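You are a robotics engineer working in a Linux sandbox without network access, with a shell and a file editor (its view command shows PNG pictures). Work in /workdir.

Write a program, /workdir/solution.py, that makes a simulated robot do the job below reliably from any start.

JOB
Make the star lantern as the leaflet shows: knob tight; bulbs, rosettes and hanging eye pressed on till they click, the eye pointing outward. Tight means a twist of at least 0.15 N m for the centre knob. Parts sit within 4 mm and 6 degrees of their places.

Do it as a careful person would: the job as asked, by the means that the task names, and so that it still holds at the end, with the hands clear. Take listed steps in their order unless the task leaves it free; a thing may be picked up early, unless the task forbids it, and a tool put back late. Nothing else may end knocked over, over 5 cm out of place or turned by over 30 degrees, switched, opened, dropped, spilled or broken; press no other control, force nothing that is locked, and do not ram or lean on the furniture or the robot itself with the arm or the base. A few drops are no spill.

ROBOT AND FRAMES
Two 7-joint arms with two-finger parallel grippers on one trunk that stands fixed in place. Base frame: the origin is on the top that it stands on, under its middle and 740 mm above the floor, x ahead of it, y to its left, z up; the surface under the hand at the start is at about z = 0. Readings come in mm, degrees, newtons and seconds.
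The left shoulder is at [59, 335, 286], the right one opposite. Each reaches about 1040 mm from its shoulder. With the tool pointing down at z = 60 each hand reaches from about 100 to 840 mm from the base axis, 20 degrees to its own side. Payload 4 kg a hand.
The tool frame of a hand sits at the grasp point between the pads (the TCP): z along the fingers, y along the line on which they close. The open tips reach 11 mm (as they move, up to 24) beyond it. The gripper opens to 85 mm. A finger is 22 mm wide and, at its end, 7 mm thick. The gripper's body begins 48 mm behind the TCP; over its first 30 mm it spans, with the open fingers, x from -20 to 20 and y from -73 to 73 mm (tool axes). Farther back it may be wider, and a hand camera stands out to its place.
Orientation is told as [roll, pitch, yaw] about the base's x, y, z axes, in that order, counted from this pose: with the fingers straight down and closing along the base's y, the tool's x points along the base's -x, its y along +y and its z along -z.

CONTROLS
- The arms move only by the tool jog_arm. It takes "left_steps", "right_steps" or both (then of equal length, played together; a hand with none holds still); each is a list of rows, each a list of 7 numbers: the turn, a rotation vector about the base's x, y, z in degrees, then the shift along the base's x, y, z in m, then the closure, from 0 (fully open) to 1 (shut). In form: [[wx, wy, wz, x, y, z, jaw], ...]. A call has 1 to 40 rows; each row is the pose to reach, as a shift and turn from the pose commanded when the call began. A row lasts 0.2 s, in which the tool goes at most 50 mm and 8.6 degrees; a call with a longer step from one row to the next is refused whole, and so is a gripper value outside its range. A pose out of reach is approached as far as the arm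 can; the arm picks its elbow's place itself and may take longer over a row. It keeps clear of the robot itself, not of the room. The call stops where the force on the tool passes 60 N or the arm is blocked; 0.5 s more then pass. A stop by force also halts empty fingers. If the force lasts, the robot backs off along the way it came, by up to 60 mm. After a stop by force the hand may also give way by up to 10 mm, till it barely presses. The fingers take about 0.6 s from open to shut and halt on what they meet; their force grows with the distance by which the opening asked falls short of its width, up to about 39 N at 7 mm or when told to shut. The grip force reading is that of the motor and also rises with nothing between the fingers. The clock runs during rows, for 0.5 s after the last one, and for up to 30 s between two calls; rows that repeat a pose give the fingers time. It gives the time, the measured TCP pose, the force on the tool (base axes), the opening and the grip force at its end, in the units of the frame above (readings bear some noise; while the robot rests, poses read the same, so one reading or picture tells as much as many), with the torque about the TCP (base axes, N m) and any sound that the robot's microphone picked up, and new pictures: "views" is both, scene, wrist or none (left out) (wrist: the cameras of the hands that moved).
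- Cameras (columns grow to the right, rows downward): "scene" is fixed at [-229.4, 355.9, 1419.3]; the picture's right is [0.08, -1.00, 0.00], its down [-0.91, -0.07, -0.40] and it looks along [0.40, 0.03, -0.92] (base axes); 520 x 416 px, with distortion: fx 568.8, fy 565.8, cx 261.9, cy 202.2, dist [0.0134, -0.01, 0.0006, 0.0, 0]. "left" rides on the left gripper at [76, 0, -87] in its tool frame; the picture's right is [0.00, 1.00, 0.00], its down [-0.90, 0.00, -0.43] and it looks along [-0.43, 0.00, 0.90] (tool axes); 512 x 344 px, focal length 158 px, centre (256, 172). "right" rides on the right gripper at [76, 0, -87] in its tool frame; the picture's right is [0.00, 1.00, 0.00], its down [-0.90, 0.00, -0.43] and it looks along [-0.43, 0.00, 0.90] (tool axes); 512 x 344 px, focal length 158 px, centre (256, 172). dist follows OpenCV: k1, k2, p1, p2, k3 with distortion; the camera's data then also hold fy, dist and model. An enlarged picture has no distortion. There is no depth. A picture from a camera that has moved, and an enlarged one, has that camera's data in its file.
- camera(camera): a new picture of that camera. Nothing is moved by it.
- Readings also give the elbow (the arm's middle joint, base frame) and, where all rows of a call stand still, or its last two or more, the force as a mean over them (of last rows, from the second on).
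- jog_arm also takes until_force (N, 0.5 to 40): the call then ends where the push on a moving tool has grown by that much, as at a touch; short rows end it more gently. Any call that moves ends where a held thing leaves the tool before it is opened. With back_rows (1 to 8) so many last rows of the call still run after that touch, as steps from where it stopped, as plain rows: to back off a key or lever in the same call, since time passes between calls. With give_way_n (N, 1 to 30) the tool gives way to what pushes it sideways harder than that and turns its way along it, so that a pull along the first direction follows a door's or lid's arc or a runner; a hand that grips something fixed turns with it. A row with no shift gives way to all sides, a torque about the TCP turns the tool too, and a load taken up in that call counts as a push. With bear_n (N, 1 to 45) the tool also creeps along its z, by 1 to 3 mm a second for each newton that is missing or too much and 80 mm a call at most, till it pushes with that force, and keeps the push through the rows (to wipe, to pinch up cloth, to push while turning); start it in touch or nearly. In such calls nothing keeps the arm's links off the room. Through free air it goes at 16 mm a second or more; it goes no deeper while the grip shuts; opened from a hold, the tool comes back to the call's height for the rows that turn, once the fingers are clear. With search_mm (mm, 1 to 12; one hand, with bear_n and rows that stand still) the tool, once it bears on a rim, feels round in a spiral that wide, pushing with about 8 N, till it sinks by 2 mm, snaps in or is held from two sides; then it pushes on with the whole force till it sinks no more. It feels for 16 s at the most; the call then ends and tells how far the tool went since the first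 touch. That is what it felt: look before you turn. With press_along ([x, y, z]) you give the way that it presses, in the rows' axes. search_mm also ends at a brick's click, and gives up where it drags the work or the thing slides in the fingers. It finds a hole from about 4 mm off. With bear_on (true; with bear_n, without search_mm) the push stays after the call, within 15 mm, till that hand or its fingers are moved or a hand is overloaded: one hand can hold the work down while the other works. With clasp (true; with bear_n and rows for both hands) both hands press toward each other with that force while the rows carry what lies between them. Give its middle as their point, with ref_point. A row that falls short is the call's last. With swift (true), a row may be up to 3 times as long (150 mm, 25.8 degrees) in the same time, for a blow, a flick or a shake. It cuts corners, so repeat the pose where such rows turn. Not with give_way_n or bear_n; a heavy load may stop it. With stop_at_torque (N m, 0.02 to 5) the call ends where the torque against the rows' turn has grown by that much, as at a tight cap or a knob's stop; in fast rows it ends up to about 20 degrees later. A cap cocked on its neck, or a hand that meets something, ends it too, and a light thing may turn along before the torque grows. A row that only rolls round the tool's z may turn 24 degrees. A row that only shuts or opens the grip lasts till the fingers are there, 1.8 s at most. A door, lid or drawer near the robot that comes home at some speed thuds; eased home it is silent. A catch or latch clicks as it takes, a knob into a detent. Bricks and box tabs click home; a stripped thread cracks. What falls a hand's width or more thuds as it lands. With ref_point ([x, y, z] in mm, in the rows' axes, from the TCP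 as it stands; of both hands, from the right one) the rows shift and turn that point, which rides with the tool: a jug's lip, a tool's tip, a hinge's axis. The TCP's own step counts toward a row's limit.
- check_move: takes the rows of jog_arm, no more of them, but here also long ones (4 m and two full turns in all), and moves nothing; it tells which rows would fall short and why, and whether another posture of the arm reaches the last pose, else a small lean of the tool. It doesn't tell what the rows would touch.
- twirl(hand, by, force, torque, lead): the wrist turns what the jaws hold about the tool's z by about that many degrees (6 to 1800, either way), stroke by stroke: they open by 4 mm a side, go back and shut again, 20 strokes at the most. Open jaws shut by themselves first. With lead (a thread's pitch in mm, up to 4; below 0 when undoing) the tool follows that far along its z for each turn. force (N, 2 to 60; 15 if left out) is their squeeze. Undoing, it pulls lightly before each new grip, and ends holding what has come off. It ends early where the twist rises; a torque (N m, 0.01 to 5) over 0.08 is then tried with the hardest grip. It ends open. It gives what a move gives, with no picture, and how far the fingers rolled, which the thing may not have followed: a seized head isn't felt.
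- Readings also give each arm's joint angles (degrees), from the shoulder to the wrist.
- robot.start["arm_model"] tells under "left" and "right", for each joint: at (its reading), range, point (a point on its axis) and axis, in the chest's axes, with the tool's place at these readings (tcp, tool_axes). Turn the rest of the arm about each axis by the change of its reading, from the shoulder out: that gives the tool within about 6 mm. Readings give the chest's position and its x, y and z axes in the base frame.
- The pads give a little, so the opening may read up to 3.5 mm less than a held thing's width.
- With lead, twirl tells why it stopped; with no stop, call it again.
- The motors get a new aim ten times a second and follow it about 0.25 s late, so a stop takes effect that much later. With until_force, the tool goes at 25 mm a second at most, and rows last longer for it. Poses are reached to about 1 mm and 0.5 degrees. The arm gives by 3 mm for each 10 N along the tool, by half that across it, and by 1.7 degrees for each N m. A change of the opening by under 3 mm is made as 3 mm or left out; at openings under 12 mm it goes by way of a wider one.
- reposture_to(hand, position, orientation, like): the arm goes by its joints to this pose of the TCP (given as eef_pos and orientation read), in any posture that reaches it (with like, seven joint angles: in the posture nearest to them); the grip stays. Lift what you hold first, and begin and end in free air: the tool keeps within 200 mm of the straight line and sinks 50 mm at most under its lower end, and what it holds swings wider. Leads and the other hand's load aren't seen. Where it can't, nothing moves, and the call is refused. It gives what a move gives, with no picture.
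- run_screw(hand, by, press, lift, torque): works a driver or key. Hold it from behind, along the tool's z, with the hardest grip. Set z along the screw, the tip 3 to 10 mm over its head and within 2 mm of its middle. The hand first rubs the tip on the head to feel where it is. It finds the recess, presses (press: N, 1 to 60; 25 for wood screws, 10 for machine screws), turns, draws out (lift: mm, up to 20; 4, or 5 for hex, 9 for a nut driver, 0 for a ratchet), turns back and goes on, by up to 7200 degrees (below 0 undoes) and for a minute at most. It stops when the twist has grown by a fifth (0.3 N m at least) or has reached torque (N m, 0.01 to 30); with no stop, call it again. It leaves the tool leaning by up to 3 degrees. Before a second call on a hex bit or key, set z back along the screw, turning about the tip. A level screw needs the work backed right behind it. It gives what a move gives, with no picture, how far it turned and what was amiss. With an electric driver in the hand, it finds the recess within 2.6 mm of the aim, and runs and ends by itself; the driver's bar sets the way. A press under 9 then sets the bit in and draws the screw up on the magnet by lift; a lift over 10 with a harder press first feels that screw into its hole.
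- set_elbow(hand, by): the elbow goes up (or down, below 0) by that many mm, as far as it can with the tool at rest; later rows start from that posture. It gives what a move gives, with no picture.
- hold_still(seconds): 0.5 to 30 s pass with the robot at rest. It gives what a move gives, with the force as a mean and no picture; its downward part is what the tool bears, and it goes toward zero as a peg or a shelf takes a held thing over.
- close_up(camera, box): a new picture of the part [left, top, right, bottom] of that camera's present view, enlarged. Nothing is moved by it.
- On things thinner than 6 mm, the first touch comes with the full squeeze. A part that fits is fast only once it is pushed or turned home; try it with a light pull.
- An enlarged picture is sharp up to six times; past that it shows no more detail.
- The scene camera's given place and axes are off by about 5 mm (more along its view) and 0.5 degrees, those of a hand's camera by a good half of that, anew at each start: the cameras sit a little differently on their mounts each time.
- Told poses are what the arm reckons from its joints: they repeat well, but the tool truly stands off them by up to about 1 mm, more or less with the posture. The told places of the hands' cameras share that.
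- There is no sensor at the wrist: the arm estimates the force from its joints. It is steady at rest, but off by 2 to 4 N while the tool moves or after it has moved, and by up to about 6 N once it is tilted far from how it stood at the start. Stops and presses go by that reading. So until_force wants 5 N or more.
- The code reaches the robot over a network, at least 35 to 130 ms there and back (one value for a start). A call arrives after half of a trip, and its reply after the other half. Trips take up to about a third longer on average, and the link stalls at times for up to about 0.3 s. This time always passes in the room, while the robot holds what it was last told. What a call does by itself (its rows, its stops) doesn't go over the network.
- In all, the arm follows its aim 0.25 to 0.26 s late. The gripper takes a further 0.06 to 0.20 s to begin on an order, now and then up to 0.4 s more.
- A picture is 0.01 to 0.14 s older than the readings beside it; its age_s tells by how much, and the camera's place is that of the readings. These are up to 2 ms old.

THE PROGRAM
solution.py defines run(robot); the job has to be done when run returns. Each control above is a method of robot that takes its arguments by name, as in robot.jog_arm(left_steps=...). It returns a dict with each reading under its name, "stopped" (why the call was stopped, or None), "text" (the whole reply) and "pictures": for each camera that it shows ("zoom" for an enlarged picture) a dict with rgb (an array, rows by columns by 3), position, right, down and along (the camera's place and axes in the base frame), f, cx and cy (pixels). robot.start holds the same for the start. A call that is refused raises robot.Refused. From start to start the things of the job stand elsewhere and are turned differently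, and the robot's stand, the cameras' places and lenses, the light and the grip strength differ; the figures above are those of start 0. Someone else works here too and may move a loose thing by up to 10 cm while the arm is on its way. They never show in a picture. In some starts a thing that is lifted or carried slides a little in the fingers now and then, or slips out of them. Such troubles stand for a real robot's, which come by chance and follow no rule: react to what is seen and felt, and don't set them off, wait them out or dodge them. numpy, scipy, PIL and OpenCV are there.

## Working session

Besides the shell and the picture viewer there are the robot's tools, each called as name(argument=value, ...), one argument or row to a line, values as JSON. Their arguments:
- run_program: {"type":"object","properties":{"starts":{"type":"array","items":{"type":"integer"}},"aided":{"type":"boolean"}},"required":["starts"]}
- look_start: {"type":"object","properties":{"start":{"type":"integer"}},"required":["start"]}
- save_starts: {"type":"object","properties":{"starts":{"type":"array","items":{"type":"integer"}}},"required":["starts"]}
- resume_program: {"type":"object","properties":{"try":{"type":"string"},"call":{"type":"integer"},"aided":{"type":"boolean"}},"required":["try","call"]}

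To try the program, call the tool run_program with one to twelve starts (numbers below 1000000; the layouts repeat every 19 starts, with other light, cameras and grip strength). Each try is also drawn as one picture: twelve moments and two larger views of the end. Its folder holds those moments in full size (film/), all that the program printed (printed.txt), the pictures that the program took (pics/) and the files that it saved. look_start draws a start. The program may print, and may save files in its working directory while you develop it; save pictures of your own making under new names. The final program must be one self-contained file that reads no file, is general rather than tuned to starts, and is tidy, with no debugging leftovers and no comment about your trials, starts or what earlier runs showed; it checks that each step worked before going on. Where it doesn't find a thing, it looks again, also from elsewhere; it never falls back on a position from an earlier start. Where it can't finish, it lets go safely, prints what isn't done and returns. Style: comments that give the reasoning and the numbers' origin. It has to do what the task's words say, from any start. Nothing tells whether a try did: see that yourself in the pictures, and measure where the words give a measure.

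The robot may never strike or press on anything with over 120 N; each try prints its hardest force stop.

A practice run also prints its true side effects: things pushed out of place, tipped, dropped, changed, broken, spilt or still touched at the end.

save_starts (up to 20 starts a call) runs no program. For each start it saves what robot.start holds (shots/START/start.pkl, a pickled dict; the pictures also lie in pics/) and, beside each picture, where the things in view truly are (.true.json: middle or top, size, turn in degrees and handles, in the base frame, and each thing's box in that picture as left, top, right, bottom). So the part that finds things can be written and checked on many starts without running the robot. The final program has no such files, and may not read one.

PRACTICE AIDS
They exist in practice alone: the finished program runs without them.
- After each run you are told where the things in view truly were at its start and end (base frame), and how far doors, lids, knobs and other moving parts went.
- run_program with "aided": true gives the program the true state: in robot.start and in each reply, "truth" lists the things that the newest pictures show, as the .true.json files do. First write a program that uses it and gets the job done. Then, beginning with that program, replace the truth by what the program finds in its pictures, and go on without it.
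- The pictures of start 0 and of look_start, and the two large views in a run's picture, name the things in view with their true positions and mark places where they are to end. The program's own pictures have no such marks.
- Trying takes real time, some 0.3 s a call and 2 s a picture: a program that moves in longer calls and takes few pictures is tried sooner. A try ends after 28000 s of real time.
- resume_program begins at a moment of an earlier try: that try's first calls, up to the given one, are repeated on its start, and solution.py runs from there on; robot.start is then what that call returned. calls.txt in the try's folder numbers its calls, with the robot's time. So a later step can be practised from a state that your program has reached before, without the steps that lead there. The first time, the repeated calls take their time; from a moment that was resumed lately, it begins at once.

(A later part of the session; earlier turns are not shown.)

run_program(
  starts=[10,11,13,15,16,17,18,0,1,2,4,5],
  aided=true,
)

```text
start 10: the program ran to its end; ended at 1460 s after 864 calls; force stops 0; side effects: none; picture: runs/019_start10/film.png
truly, at the start (base frame, mm): yellow star point middle [166.0, 175.0, 11.0], turned 89.0 degrees; red star point middle [497.0, 248.0, 11.0], turned -91.0 degrees; green star point middle [477.0, 400.0, 11.0], turned -177.0 degrees; green star point middle [383.0, 204.0, 11.0], turned -97.0 degrees; red star point middle [217.0, 326.0, 11.0], turned 7.0 degrees; centre flower middle [533.0, -256.0, 7.0], turned 92.0 degrees; fairy bulb middle [615.0, -418.0, 9.0], turned 121.0 degrees; fairy bulb middle [129.0, -405.0, 9.0], turned -91.0 degrees; fairy bulb middle [649.0, -332.0, 9.0], turned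 -110.0 degrees; fairy bulb middle [205.0, -195.0, 9.0], turned 88.0 degrees; fairy bulb middle [237.0, -258.0, 9.0], turned -111.0 degrees; white rosette middle [412.0, -296.0, 11.0], turned -103.0 degrees; white rosette middle [440.0, -233.0, 11.0], turned 83.0 degrees; white rosette middle [146.0, -242.0, 11.0], turned -69.0 degrees; white rosette middle [508.0, -410.0, 11.0], turned 2.0 degrees; white rosette middle [571.0, -341.0, 11.0], turned 95.0 degrees
truly, at the end (base frame, mm): yellow star point middle [473.0, -38.0, 18.0], turned 0.0 degrees; red star point middle [418.0, 38.0, 18.0], turned 71.0 degrees; green star point middle [328.0, 10.0, 18.0], turned 143.0 degrees; green star point middle [327.0, -84.0, 18.0], turned -145.0 degrees; red star point middle [416.0, -115.0, 18.0], turned -73.0 degrees; centre flower middle [393.0, -38.0, 23.0], turned 126.0 degrees; fairy bulb middle [412.0, 19.0, 26.0], turned 40.0 degrees; fairy bulb middle [411.0, -95.0, 26.0], turned 60.0 degrees; fairy bulb middle [453.0, -39.0, 26.0], turned -137.0 degrees; fairy bulb middle [344.0, -2.0, 26.0], turned -6.0 degrees; fairy bulb middle [344.0, -73.0, 26.0], turned 5.0 degrees; white rosette middle [346.0, -176.0, 19.0], turned -79.0 degrees; white rosette middle [512.0, 47.0, 19.0], turned 106.0 degrees; white rosette middle [247.0, -37.0, 19.0], turned -114.0 degrees; white rosette middle [510.0, -125.0, 19.0], turned 39.0 degrees; white rosette middle [349.0, 101.0, 19.0], turned 166.0 degrees

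start 11: the program ran to its end; ended at 1618 s after 956 calls; force stops 0; side effects: none; picture: runs/019_start11/film.png
truly, at the start (base frame, mm): yellow star point middle [257.0, 231.0, 11.0], turned 14.0 degrees; red star point middle [519.0, 199.0, 11.0], turned -86.0 degrees; green star point middle [466.0, 361.0, 11.0], turned -84.0 degrees; green star point middle [393.0, 197.0, 11.0], turned -92.0 degrees; red star point middle [250.0, 351.0, 11.0], turned -165.0 degrees; centre flower middle [568.0, -250.0, 7.0], turned -91.0 degrees; fairy bulb middle [205.0, -212.0, 9.0], turned 55.0 degrees; fairy bulb middle [648.0, -484.0, 9.0], turned -21.0 degrees; fairy bulb middle [462.0, -324.0, 9.0], turned -120.0 degrees; fairy bulb middle [605.0, -320.0, 9.0], turned -1.0 degrees; fairy bulb middle [220.0, -290.0, 9.0], turned 105.0 degrees; white rosette middle [254.0, -443.0, 11.0], turned -93.0 degrees; white rosette middle [678.0, -245.0, 11.0], turned -36.0 degrees; white rosette middle [614.0, -388.0, 11.0], turned 109.0 degrees; white rosette middle [392.0, -300.0, 11.0], turned 175.0 degrees; white rosette middle [462.0, -260.0, 11.0], turned -93.0 degrees
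truly, at the end (base frame, mm): yellow star point middle [469.0, -35.0, 18.0], turned -2.0 degrees; red star point middle [409.0, -109.0, 18.0], turned -75.0 degrees; green star point middle [321.0, -77.0, 18.0], turned -146.0 degrees; green star point middle [326.0, 19.0, 18.0], turned 141.0 degrees; red star point middle [417.0, 44.0, 18.0], turned 69.0 degrees; centre flower middle [388.0, -32.0, 23.0], turned 16.0 degrees; fairy bulb middle [404.0, -89.0, 26.0], turned 23.0 degrees; fairy bulb middle [338.0, -64.0, 26.0], turned 64.0 degrees; fairy bulb middle [409.0, 25.0, 26.0], turned 17.0 degrees; fairy bulb middle [341.0, 6.0, 26.0], turned -98.0 degrees; fairy bulb middle [448.0, -34.0, 26.0], turned -135.0 degrees; white rosette middle [242.0, -25.0, 19.0], turned -6.0 degrees; white rosette middle [502.0, -122.0, 19.0], turned 78.0 degrees; white rosette middle [337.0, -168.0, 19.0], turned 130.0 degrees; white rosette middle [510.0, 49.0, 19.0], turned -89.0 degrees; centre knob middle [388.0, -31.0, 39.0], turned -174.0 degrees

start 13: the program ran to its end; ended at 1401 s after 830 calls; force stops 0; side effects: none; picture: runs/019_start13/film.png
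truly, at the start (base frame, mm): yellow star point middle [242.0, 213.0, 11.0], turned -107.0 degrees; red star point middle [510.0, 217.0, 11.0], turned -79.0 degrees; green star point middle [504.0, 378.0, 11.0], turned -98.0 degrees; green star point middle [379.0, 199.0, 11.0], turned -82.0 degrees; red star point middle [398.0, 356.0, 11.0], turned -84.0 degrees; centre flower middle [592.0, -258.0, 7.0], turned -74.0 degrees; fairy bulb middle [194.0, -215.0, 9.0], turned 100.0 degrees; fairy bulb middle [267.0, -232.0, 9.0], turned 148.0 degrees; fairy bulb middle [260.0, -284.0, 9.0], turned 93.0 degrees; fairy bulb middle [516.0, -260.0, 9.0], turned 107.0 degrees; fairy bulb middle [258.0, -463.0, 9.0], turned 80.0 degrees; white rosette middle [409.0, -408.0, 11.0], turned 63.0 degrees; white rosette middle [557.0, -410.0, 11.0], turned -35.0 degrees; white rosette middle [736.0, -329.0, 11.0], turned 31.0 degrees; white rosette middle [392.0, -254.0, 11.0], turned -164.0 degrees; white rosette middle [395.0, -484.0, 11.0], turned -154.0 degrees
truly, at the end (base frame, mm): yellow star point middle [473.0, -45.0, 18.0], turned -4.0 degrees; red star point middle [424.0, 36.0, 18.0], turned 67.0 degrees; green star point middle [323.0, -80.0, 18.0], turned -150.0 degrees; green star point middle [332.0, 14.0, 18.0], turned 138.0 degrees; red star point middle [411.0, -117.0, 18.0], turned -77.0 degrees; centre flower middle [392.0, -38.0, 23.0], turned 12.0 degrees; fairy bulb middle [406.0, -97.0, 26.0], turned 44.0 degrees; fairy bulb middle [341.0, -70.0, 26.0], turned 15.0 degrees; fairy bulb middle [415.0, 16.0, 26.0], turned -46.0 degrees; fairy bulb middle [452.0, -44.0, 26.0], turned -137.0 degrees; fairy bulb middle [347.0, 0.0, 26.0], turned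 163.0 degrees; white rosette middle [517.0, 37.0, 19.0], turned 167.0 degrees; white rosette middle [247.0, -27.0, 19.0], turned 34.0 degrees; white rosette middle [336.0, -174.0, 19.0], turned 173.0 degrees; white rosette middle [358.0, 103.0, 19.0], turned -134.0 degrees; white rosette middle [503.0, -134.0, 19.0], turned -90.0 degrees

start 15: the program ran to its end; ended at 1530 s after 845 calls; force stops 0; side effects: none; picture: runs/019_start15/film.png
truly, at the start (base frame, mm): yellow star point middle [284.0, 196.0, 11.0], turned -89.0 degrees; red star point middle [536.0, 226.0, 11.0], turned -80.0 degrees; green star point middle [460.0, 344.0, 11.0], turned -90.0 degrees; green star point middle [414.0, 212.0, 11.0], turned -91.0 degrees; red star point middle [304.0, 354.0, 11.0], turned -74.0 degrees; centre flower middle [630.0, -466.0, 7.0], turned -105.0 degrees; fairy bulb middle [147.0, -219.0, 9.0], turned 46.0 degrees; fairy bulb middle [276.0, -231.0, 9.0], turned -71.0 degrees; fairy bulb middle [633.0, -362.0, 9.0], turned -29.0 degrees; fairy bulb middle [201.0, -310.0, 9.0], turned -1.0 degrees; fairy bulb middle [274.0, -353.0, 9.0], turned 129.0 degrees; white rosette middle [196.0, -379.0, 11.0], turned -48.0 degrees; white rosette middle [494.0, -295.0, 11.0], turned 125.0 degrees; white rosette middle [389.0, -372.0, 11.0], turned -28.0 degrees; white rosette middle [696.0, -334.0, 11.0], turned 166.0 degrees; white rosette middle [410.0, -246.0, 11.0], turned -139.0 degrees
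truly, at the end (base frame, mm): red star point middle [401.0, -126.0, 18.0], turned -81.0 degrees; green star point middle [333.0, 11.0, 18.0], turned 134.0 degrees; green star point middle [317.0, -83.0, 18.0], turned -153.0 degrees; red star point middle [427.0, 25.0, 18.0], turned 63.0 degrees; centre flower middle [390.0, -47.0, 23.0], turned -65.0 degrees; fairy bulb middle [347.0, -4.0, 26.0], turned -15.0 degrees; fairy bulb middle [336.0, -74.0, 26.0], turned 111.0 degrees; fairy bulb middle [417.0, 6.0, 26.0], turned -142.0 degrees; white rosette middle [245.0, -23.0, 19.0], turned -164.0 degrees; white rosette middle [368.0, 97.0, 19.0], turned 177.0 degrees; white rosette middle [322.0, -176.0, 19.0], turned -70.0 degrees; white rosette middle [492.0, -151.0, 19.0], turned -141.0 degrees; centre knob middle [389.0, -47.0, 39.0], turned -76.0 degrees; hanging eye middle [564.0, -76.0, 16.0], turned -99.0 degrees; green cake cup middle [270.0, -555.0, 19.0], turned -90.0 degrees; steaming rack middle [300.0, -694.0, 12.0], turned -90.0 degrees

start 16: the program ran to its end; ended at 1672 s after 964 calls; force stops 0; side effects: none; picture: runs/019_start16/film.png
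truly, at the start (base frame, mm): yellow star point middle [274.0, 180.0, 11.0], turned -164.0 degrees; red star point middle [512.0, 206.0, 11.0], turned -88.0 degrees; green star point middle [628.0, 347.0, 11.0], turned -102.0 degrees; green star point middle [413.0, 207.0, 11.0], turned -93.0 degrees; red star point middle [404.0, 366.0, 11.0], turned -141.0 degrees; centre flower middle [450.0, -257.0, 7.0], turned -122.0 degrees; fairy bulb middle [149.0, -149.0, 9.0], turned 4.0 degrees; fairy bulb middle [235.0, -252.0, 9.0], turned -58.0 degrees; fairy bulb middle [560.0, -339.0, 9.0], turned -99.0 degrees; fairy bulb middle [527.0, -464.0, 9.0], turned 141.0 degrees; fairy bulb middle [418.0, -343.0, 9.0], turned 71.0 degrees; white rosette middle [537.0, -277.0, 11.0], turned -10.0 degrees; white rosette middle [416.0, -406.0, 11.0], turned 49.0 degrees; white rosette middle [153.0, -258.0, 11.0], turned 152.0 degrees; white rosette middle [193.0, -79.0, 11.0], turned -158.0 degrees; white rosette middle [583.0, -414.0, 11.0], turned -77.0 degrees
truly, at the end (base frame, mm): yellow star point middle [475.0, -45.0, 18.0], turned 1.0 degrees; red star point middle [420.0, 30.0, 19.0], turned 72.0 degrees; green star point middle [330.0, -94.0, 18.0], turned -143.0 degrees; green star point middle [329.0, 1.0, 19.0], turned 144.0 degrees; red star point middle [420.0, -122.0, 18.0], turned -71.0 degrees; centre flower middle [394.0, -47.0, 23.0], turned -89.0 degrees; fairy bulb middle [412.0, 11.0, 26.0], turned -56.0 degrees; fairy bulb middle [345.0, -12.0, 26.0], turned -34.0 degrees; fairy bulb middle [454.0, -46.0, 26.0], turned -82.0 degrees; fairy bulb middle [413.0, -103.0, 26.0], turned 66.0 degrees; fairy bulb middle [346.0, -82.0, 26.0], turned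 113.0 degrees; white rosette middle [513.0, -131.0, 19.0], turned -18.0 degrees; white rosette middle [512.0, 41.0, 19.0], turned 112.0 degrees; white rosette middle [248.0, -48.0, 19.0], turned 106.0 degrees; white rosette middle [351.0, -186.0, 19.0], turned -145.0 degrees; white rosette middle [348.0, 92.0, 19.0], turned -5.0 degrees

start 17: the program ran to its end; ended at 1385 s after 813 calls; force stops 0; side effects: none; picture: runs/019_start17/film.png
truly, at the start (base frame, mm): yellow star point middle [164.0, 185.0, 11.0], turned -157.0 degrees; red star point middle [520.0, 207.0, 11.0], turned -90.0 degrees; green star point middle [486.0, 365.0, 11.0], turned 89.0 degrees; green star point middle [363.0, 208.0, 11.0], turned -102.0 degrees; red star point middle [364.0, 364.0, 11.0], turned 42.0 degrees; centre flower middle [565.0, -275.0, 7.0], turned -90.0 degrees; fairy bulb middle [417.0, -358.0, 9.0], turned -152.0 degrees; fairy bulb middle [556.0, -412.0, 9.0], turned 99.0 degrees; fairy bulb middle [240.0, -470.0, 9.0], turned -14.0 degrees; fairy bulb middle [419.0, -307.0, 9.0], turned -153.0 degrees; fairy bulb middle [199.0, -170.0, 9.0], turned -49.0 degrees; white rosette middle [628.0, -393.0, 11.0], turned -130.0 degrees; white rosette middle [267.0, -249.0, 11.0], turned 81.0 degrees; white rosette middle [420.0, -246.0, 11.0], turned 32.0 degrees; white rosette middle [462.0, -454.0, 11.0], turned 110.0 degrees; white rosette middle [171.0, -331.0, 11.0], turned 115.0 degrees
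truly, at the end (base frame, mm): yellow star point middle [465.0, -45.0, 18.0], turned -1.0 degrees; red star point middle [413.0, 34.0, 18.0], turned 69.0 degrees; green star point middle [321.0, 7.0, 18.0], turned 143.0 degrees; red star point middle [407.0, -120.0, 18.0], turned -75.0 degrees; fairy bulb middle [445.0, -45.0, 26.0], turned -61.0 degrees; fairy bulb middle [401.0, -100.0, 26.0], turned -138.0 degrees; white rosette middle [335.0, -180.0, 19.0], turned -122.0 degrees; white rosette middle [500.0, -132.0, 19.0], turned 91.0 degrees; white rosette middle [344.0, 98.0, 19.0], turned -59.0 degrees; white rosette middle [506.0, 39.0, 19.0], turned 154.0 degrees; white rosette middle [239.0, -37.0, 19.0], turned 28.0 degrees; hanging eye middle [562.0, -49.0, 16.0], turned -94.0 degrees; green cake cup middle [270.0, -555.0, 19.0], turned -90.0 degrees; steaming rack middle [300.0, -694.0, 12.0], turned -90.0 degrees; purple cake cup middle [350.0, -552.0, 19.0], turned 4.0 degrees; green cake cup middle [430.0, -558.0, 19.0], turned 98.0 degrees

start 18: the program ran to its end; ended at 2962 s after 1978 calls; force stops 0; side effects: none; picture: runs/019_start18/film.png
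truly, at the start (base frame, mm): yellow star point middle [148.0, 597.0, 11.0], turned 157.0 degrees; red star point middle [616.0, 619.0, 11.0], turned 95.0 degrees; green star point middle [476.0, 630.0, 11.0], turned -124.0 degrees; green star point middle [398.0, 482.0, 11.0], turned 162.0 degrees; red star point middle [316.0, 650.0, 11.0], turned -90.0 degrees; centre flower middle [642.0, -157.0, 7.0], turned 162.0 degrees; fairy bulb middle [176.0, 54.0, 9.0], turned -169.0 degrees; fairy bulb middle [452.0, -42.0, 9.0], turned -145.0 degrees; fairy bulb middle [641.0, 56.0, 9.0], turned 21.0 degrees; fairy bulb middle [474.0, -146.0, 9.0], turned 172.0 degrees; fairy bulb middle [402.0, 33.0, 9.0], turned 11.0 degrees; white rosette middle [574.0, -47.0, 11.0], turned 52.0 degrees; white rosette middle [264.0, -113.0, 11.0], turned -91.0 degrees; white rosette middle [216.0, -12.0, 11.0], turned 89.0 degrees; white rosette middle [468.0, 52.0, 11.0], turned -165.0 degrees; white rosette middle [584.0, 23.0, 11.0], turned -170.0 degrees
truly, at the end (base frame, mm): yellow star point middle [476.0, 261.0, 18.0], turned -1.0 degrees; red star point middle [420.0, 185.0, 18.0], turned -72.0 degrees; green star point middle [330.0, 214.0, 18.0], turned -145.0 degrees; green star point middle [331.0, 309.0, 18.0], turned 143.0 degrees; red star point middle [421.0, 337.0, 18.0], turned 71.0 degrees; centre flower middle [395.0, 261.0, 23.0], turned -161.0 degrees; fairy bulb middle [347.0, 297.0, 26.0], turned -50.0 degrees; fairy bulb middle [347.0, 226.0, 26.0], turned 83.0 degrees; fairy bulb middle [414.0, 204.0, 26.0], turned -73.0 degrees; fairy bulb middle [455.0, 261.0, 26.0], turned 179.0 degrees; fairy bulb middle [414.0, 318.0, 26.0], turned 72.0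 degrees; white rosette middle [574.0, -47.0, 11.0], turned 52.0 degrees; white rosette middle [264.0, -113.0, 11.0], turned -91.0 degrees; white rosette middle [216.0, -12.0, 11.0], turned 89.0 degrees; white rosette middle [468.0, 54.0, 11.0], turned -164.0 degrees; white rosette middle [584.0, 23.0, 11.0], turned -170.0 degrees

start 0: the program ran to its end; ended at 1392 s after 848 calls; force stops 0; side effects: none; picture: runs/019_start0/film.png
truly, at the start (base frame, mm): yellow star point middle [160.0, 596.0, 11.0], turned 123.0 degrees; red star point middle [568.0, 645.0, 11.0], turned -14.0 degrees; green star point middle [462.0, 764.0, 11.0], turned -10.0 degrees; green star point middle [385.0, 603.0, 11.0], turned -57.0 degrees; red star point middle [256.0, 752.0, 11.0], turned 161.0 degrees; centre flower middle [584.0, 117.0, 7.0], turned -88.0 degrees; fairy bulb middle [110.0, 127.0, 9.0], turned 109.0 degrees; fairy bulb middle [370.0, -64.0, 9.0], turned 78.0 degrees; fairy bulb middle [510.0, 167.0, 9.0], turned 125.0 degrees; fairy bulb middle [201.0, 178.0, 9.0], turned -122.0 degrees; fairy bulb middle [619.0, -81.0, 9.0], turned 15.0 degrees; white rosette middle [663.0, -23.0, 11.0], turned 117.0 degrees; white rosette middle [702.0, 42.0, 11.0], turned -178.0 degrees; white rosette middle [149.0, -5.0, 11.0], turned 4.0 degrees; white rosette middle [431.0, -31.0, 11.0], turned 28.0 degrees; white rosette middle [504.0, 77.0, 11.0], turned -70.0 degrees
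truly, at the end (base frame, mm): yellow star point middle [461.0, 317.0, 18.0], turned -26.0 degrees; red star point middle [445.0, 411.0, 18.0], turned 46.0 degrees; green star point middle [310.0, 340.0, 18.0], turned -171.0 degrees; green star point middle [352.0, 424.0, 18.0], turned 118.0 degrees; red star point middle [377.0, 274.0, 19.0], turned -99.0 degrees; fairy bulb middle [442.0, 327.0, 26.0], turned 44.0 degrees; white rosette middle [257.0, 417.0, 19.0], turned -97.0 degrees; white rosette middle [532.0, 378.0, 19.0], turned 83.0 degrees; white rosette middle [457.0, 224.0, 19.0], turned -55.0 degrees; hanging eye middle [548.0, 275.0, 16.0], turned -116.0 degrees; purple cake cup middle [275.0, -670.0, 19.0], turned 51.0 degrees; purple cake cup middle [350.0, -710.0, 19.0], turned 98.0 degrees; purple cake cup middle [280.0, -750.0, 19.0], turned -90.0 degrees; steamer pan middle [420.0, -530.0, 67.0], turned -90.0 degrees; spacer tube middle [265.0, -440.0, 16.0], turned -90.0 degrees; bamboo frame middle [399.0, 348.0, 20.0], turned -116.0 degrees

start 1: the program ran to its end; ended at 1233 s after 727 calls; force stops 0; side effects: none; picture: runs/019_start1/film.png
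truly, at the start (base frame, mm): yellow star point middle [146.0, 133.0, 11.0], turned -61.0 degrees; red star point middle [660.0, 274.0, 11.0], turned 82.0 degrees; green star point middle [536.0, 346.0, 11.0], turned -78.0 degrees; green star point middle [310.0, 217.0, 11.0], turned -102.0 degrees; red star point middle [374.0, 350.0, 11.0], turned -171.0 degrees; centre flower middle [442.0, -271.0, 7.0], turned 83.0 degrees; fairy bulb middle [164.0, -69.0, 9.0], turned 117.0 degrees; fairy bulb middle [475.0, -375.0, 9.0], turned 91.0 degrees; fairy bulb middle [245.0, -426.0, 9.0], turned 110.0 degrees; fairy bulb middle [131.0, -141.0, 9.0], turned 141.0 degrees; fairy bulb middle [399.0, -354.0, 9.0], turned 177.0 degrees; white rosette middle [183.0, -281.0, 11.0], turned 83.0 degrees; white rosette middle [459.0, -460.0, 11.0], turned -10.0 degrees; white rosette middle [259.0, -278.0, 11.0], turned -92.0 degrees; white rosette middle [609.0, -291.0, 11.0], turned 78.0 degrees; white rosette middle [390.0, -420.0, 11.0], turned -13.0 degrees
truly, at the end (base frame, mm): yellow star point middle [467.0, -52.0, 18.0], turned -2.0 degrees; red star point middle [407.0, -126.0, 18.0], turned -75.0 degrees; green star point middle [319.0, -93.0, 18.0], turned -147.0 degrees; green star point middle [324.0, 2.0, 18.0], turned 141.0 degrees; red star point middle [416.0, 27.0, 18.0], turned 69.0 degrees; centre flower middle [387.0, -49.0, 23.0], turned 51.0 degrees; fairy bulb middle [336.0, -82.0, 26.0], turned -163.0 degrees; fairy bulb middle [408.0, 7.0, 26.0], turned -104.0 degrees; fairy bulb middle [446.0, -52.0, 26.0], turned 93.0 degrees; fairy bulb middle [340.0, -11.0, 26.0], turned -114.0 degrees; fairy bulb middle [402.0, -107.0, 26.0], turned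 -76.0 degrees; white rosette middle [240.0, -41.0, 19.0], turned 41.0 degrees; white rosette middle [500.0, -141.0, 19.0], turned 37.0 degrees; white rosette middle [334.0, -185.0, 19.0], turned -82.0 degrees; white rosette middle [348.0, 92.0, 19.0], turned -136.0 degrees; white rosette middle [509.0, 31.0, 19.0], turned 82.0 degrees

start 2: the program ran to its end; ended at 1360 s after 788 calls; force stops 0; side effects: none; picture: runs/019_start2/film.png
truly, at the start (base frame, mm): yellow star point middle [212.0, 167.0, 11.0], turned -95.0 degrees; red star point middle [470.0, 161.0, 11.0], turned -76.0 degrees; green star point middle [470.0, 322.0, 11.0], turned 0.0 degrees; green star point middle [370.0, 158.0, 11.0], turned -90.0 degrees; red star point middle [330.0, 302.0, 11.0], turned -108.0 degrees; centre flower middle [477.0, -316.0, 7.0], turned -101.0 degrees; fairy bulb middle [381.0, -461.0, 9.0], turned 162.0 degrees; fairy bulb middle [435.0, -412.0, 9.0], turned -115.0 degrees; fairy bulb middle [218.0, -314.0, 9.0], turned 144.0 degrees; fairy bulb middle [531.0, -412.0, 9.0], turned 52.0 degrees; fairy bulb middle [179.0, -510.0, 9.0], turned -118.0 degrees; white rosette middle [377.0, -516.0, 11.0], turned -41.0 degrees; white rosette middle [392.0, -307.0, 11.0], turned 152.0 degrees; white rosette middle [154.0, -430.0, 11.0], turned 136.0 degrees; white rosette middle [447.0, -500.0, 11.0], turned 138.0 degrees; white rosette middle [638.0, -440.0, 11.0], turned 39.0 degrees
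truly, at the end (base frame, mm): yellow star point middle [428.0, -90.0, 18.0], turned 0.0 degrees; red star point middle [373.0, -13.0, 18.0], turned 71.0 degrees; green star point middle [282.0, -41.0, 18.0], turned 144.0 degrees; green star point middle [281.0, -135.0, 18.0], turned -145.0 degrees; red star point middle [371.0, -167.0, 18.0], turned -73.0 degrees; centre flower middle [346.0, -89.0, 23.0], turned -18.0 degrees; fairy bulb middle [365.0, -146.0, 26.0], turned -12.0 degrees; fairy bulb middle [298.0, -54.0, 26.0], turned 145.0 degrees; fairy bulb middle [298.0, -124.0, 26.0], turned -24.0 degrees; fairy bulb middle [407.0, -89.0, 26.0], turned -70.0 degrees; fairy bulb middle [366.0, -32.0, 26.0], turned 72.0 degrees; white rosette middle [465.0, -4.0, 19.0], turned 23.0 degrees; white rosette middle [302.0, 50.0, 19.0], turned -143.0 degrees; white rosette middle [201.0, -88.0, 19.0], turned 12.0 degrees; white rosette middle [465.0, -175.0, 19.0], turned -171.0 degrees; white rosette middle [301.0, -228.0, 19.0], turned 139.0 degrees

start 4: the program ran to its end; ended at 1213 s after 778 calls; force stops 1, the hardest at 60 N; side effects: none; picture: runs/019_start4/film.png
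truly, at the start (base frame, mm): yellow star point middle [239.0, 222.0, 11.0], turned -79.0 degrees; red star point middle [500.0, 211.0, 11.0], turned -95.0 degrees; green star point middle [626.0, 291.0, 11.0], turned -93.0 degrees; green star point middle [405.0, 214.0, 11.0], turned -90.0 degrees; red star point middle [353.0, 355.0, 11.0], turned -77.0 degrees; centre flower middle [565.0, -275.0, 7.0], turned -90.0 degrees; fairy bulb middle [481.0, -218.0, 9.0], turned -173.0 degrees; fairy bulb middle [503.0, -286.0, 9.0], turned -94.0 degrees; fairy bulb middle [386.0, -492.0, 9.0], turned -131.0 degrees; fairy bulb middle [263.0, -486.0, 9.0], turned 75.0 degrees; fairy bulb middle [672.0, -329.0, 9.0], turned -150.0 degrees; white rosette middle [407.0, -292.0, 11.0], turned 121.0 degrees; white rosette middle [117.0, -237.0, 11.0], turned -80.0 degrees; white rosette middle [172.0, -390.0, 11.0], turned 166.0 degrees; white rosette middle [481.0, -357.0, 11.0], turned 133.0 degrees; white rosette middle [571.0, -461.0, 11.0], turned 40.0 degrees
truly, at the end (base frame, mm): yellow star point middle [461.0, -45.0, 18.0], turned 0.0 degrees; red star point middle [404.0, -121.0, 18.0], turned -72.0 degrees; green star point middle [313.0, -89.0, 18.0], turned -146.0 degrees; green star point middle [316.0, 6.0, 18.0], turned 141.0 degrees; red star point middle [406.0, 32.0, 18.0], turned 71.0 degrees; centre flower middle [565.0, -275.0, 7.0], turned -90.0 degrees; fairy bulb middle [300.0, -129.0, 9.0], turned -66.0 degrees; fairy bulb middle [399.0, 12.0, 26.0], turned -66.0 degrees; fairy bulb middle [397.0, -102.0, 26.0], turned 153.0 degrees; fairy bulb middle [776.0, -383.0, 9.0], turned -97.0 degrees; fairy bulb middle [440.0, -46.0, 26.0],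 turned -163.0 degrees; white rosette middle [407.0, -292.0, 11.0], turned 121.0 degrees; white rosette middle [117.0, -237.0, 11.0], turned -80.0 degrees; white rosette middle [172.0, -390.0, 11.0], turned 166.0 degrees; white rosette middle [481.0, -357.0, 11.0], turned 133.0 degrees; white rosette middle [571.0, -461.0, 11.0], turned 40.0 degrees

start 5: the program ran to its end; ended at 1474 s after 861 calls; force stops 0; side effects: none; picture: runs/019_start5/film.png
truly, at the start (base frame, mm): yellow star point middle [123.0, 178.0, 11.0], turned 42.0 degrees; red star point middle [523.0, 219.0, 11.0], turned -92.0 degrees; green star point middle [447.0, 371.0, 11.0], turned 31.0 degrees; green star point middle [372.0, 199.0, 11.0], turned -95.0 degrees; red star point middle [225.0, 362.0, 11.0], turned 179.0 degrees; centre flower middle [581.0, -281.0, 7.0], turned -84.0 degrees; fairy bulb middle [267.0, -350.0, 9.0], turned 163.0 degrees; fairy bulb middle [216.0, -446.0, 9.0], turned 147.0 degrees; fairy bulb middle [660.0, -481.0, 9.0], turned 57.0 degrees; fairy bulb middle [356.0, -481.0, 8.0], turned -66.0 degrees; fairy bulb middle [439.0, -468.0, 9.0], turned -75.0 degrees; white rosette middle [461.0, -305.0, 11.0], turned -80.0 degrees; white rosette middle [457.0, -232.0, 11.0], turned -128.0 degrees; white rosette middle [446.0, -399.0, 11.0], turned -116.0 degrees; white rosette middle [737.0, -348.0, 11.0], turned 170.0 degrees; white rosette middle [184.0, -271.0, 11.0], turned -124.0 degrees
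truly, at the end (base frame, mm): yellow star point middle [469.0, -30.0, 18.0], turned -6.0 degrees; red star point middle [408.0, -101.0, 18.0], turned -76.0 degrees; green star point middle [320.0, -64.0, 18.0], turned -149.0 degrees; red star point middle [419.0, 52.0, 18.0], turned 68.0 degrees; centre flower middle [388.0, -23.0, 23.0], turned 12.0 degrees; fairy bulb middle [411.0, 33.0, 26.0], turned -96.0 degrees; fairy bulb middle [403.0, -81.0, 26.0], turned -91.0 degrees; fairy bulb middle [449.0, -27.0, 26.0], turned 101.0 degrees; white rosette middle [513.0, 55.0, 19.0], turned -97.0 degrees; white rosette middle [500.0, -117.0, 19.0], turned -84.0 degrees; white rosette middle [334.0, -158.0, 19.0], turned -36.0 degrees; centre knob middle [389.0, -22.0, 39.0], turned 126.0 degrees; hanging eye middle [565.0, -35.0, 16.0], turned -94.0 degrees; green cake cup middle [270.0, -555.0, 19.0], turned -90.0 degrees; steaming rack middle [300.0, -694.0, 12.0], turned -90.0 degrees; purple cake cup middle [350.0, -552.0, 19.0], turned 4.0 degrees
```

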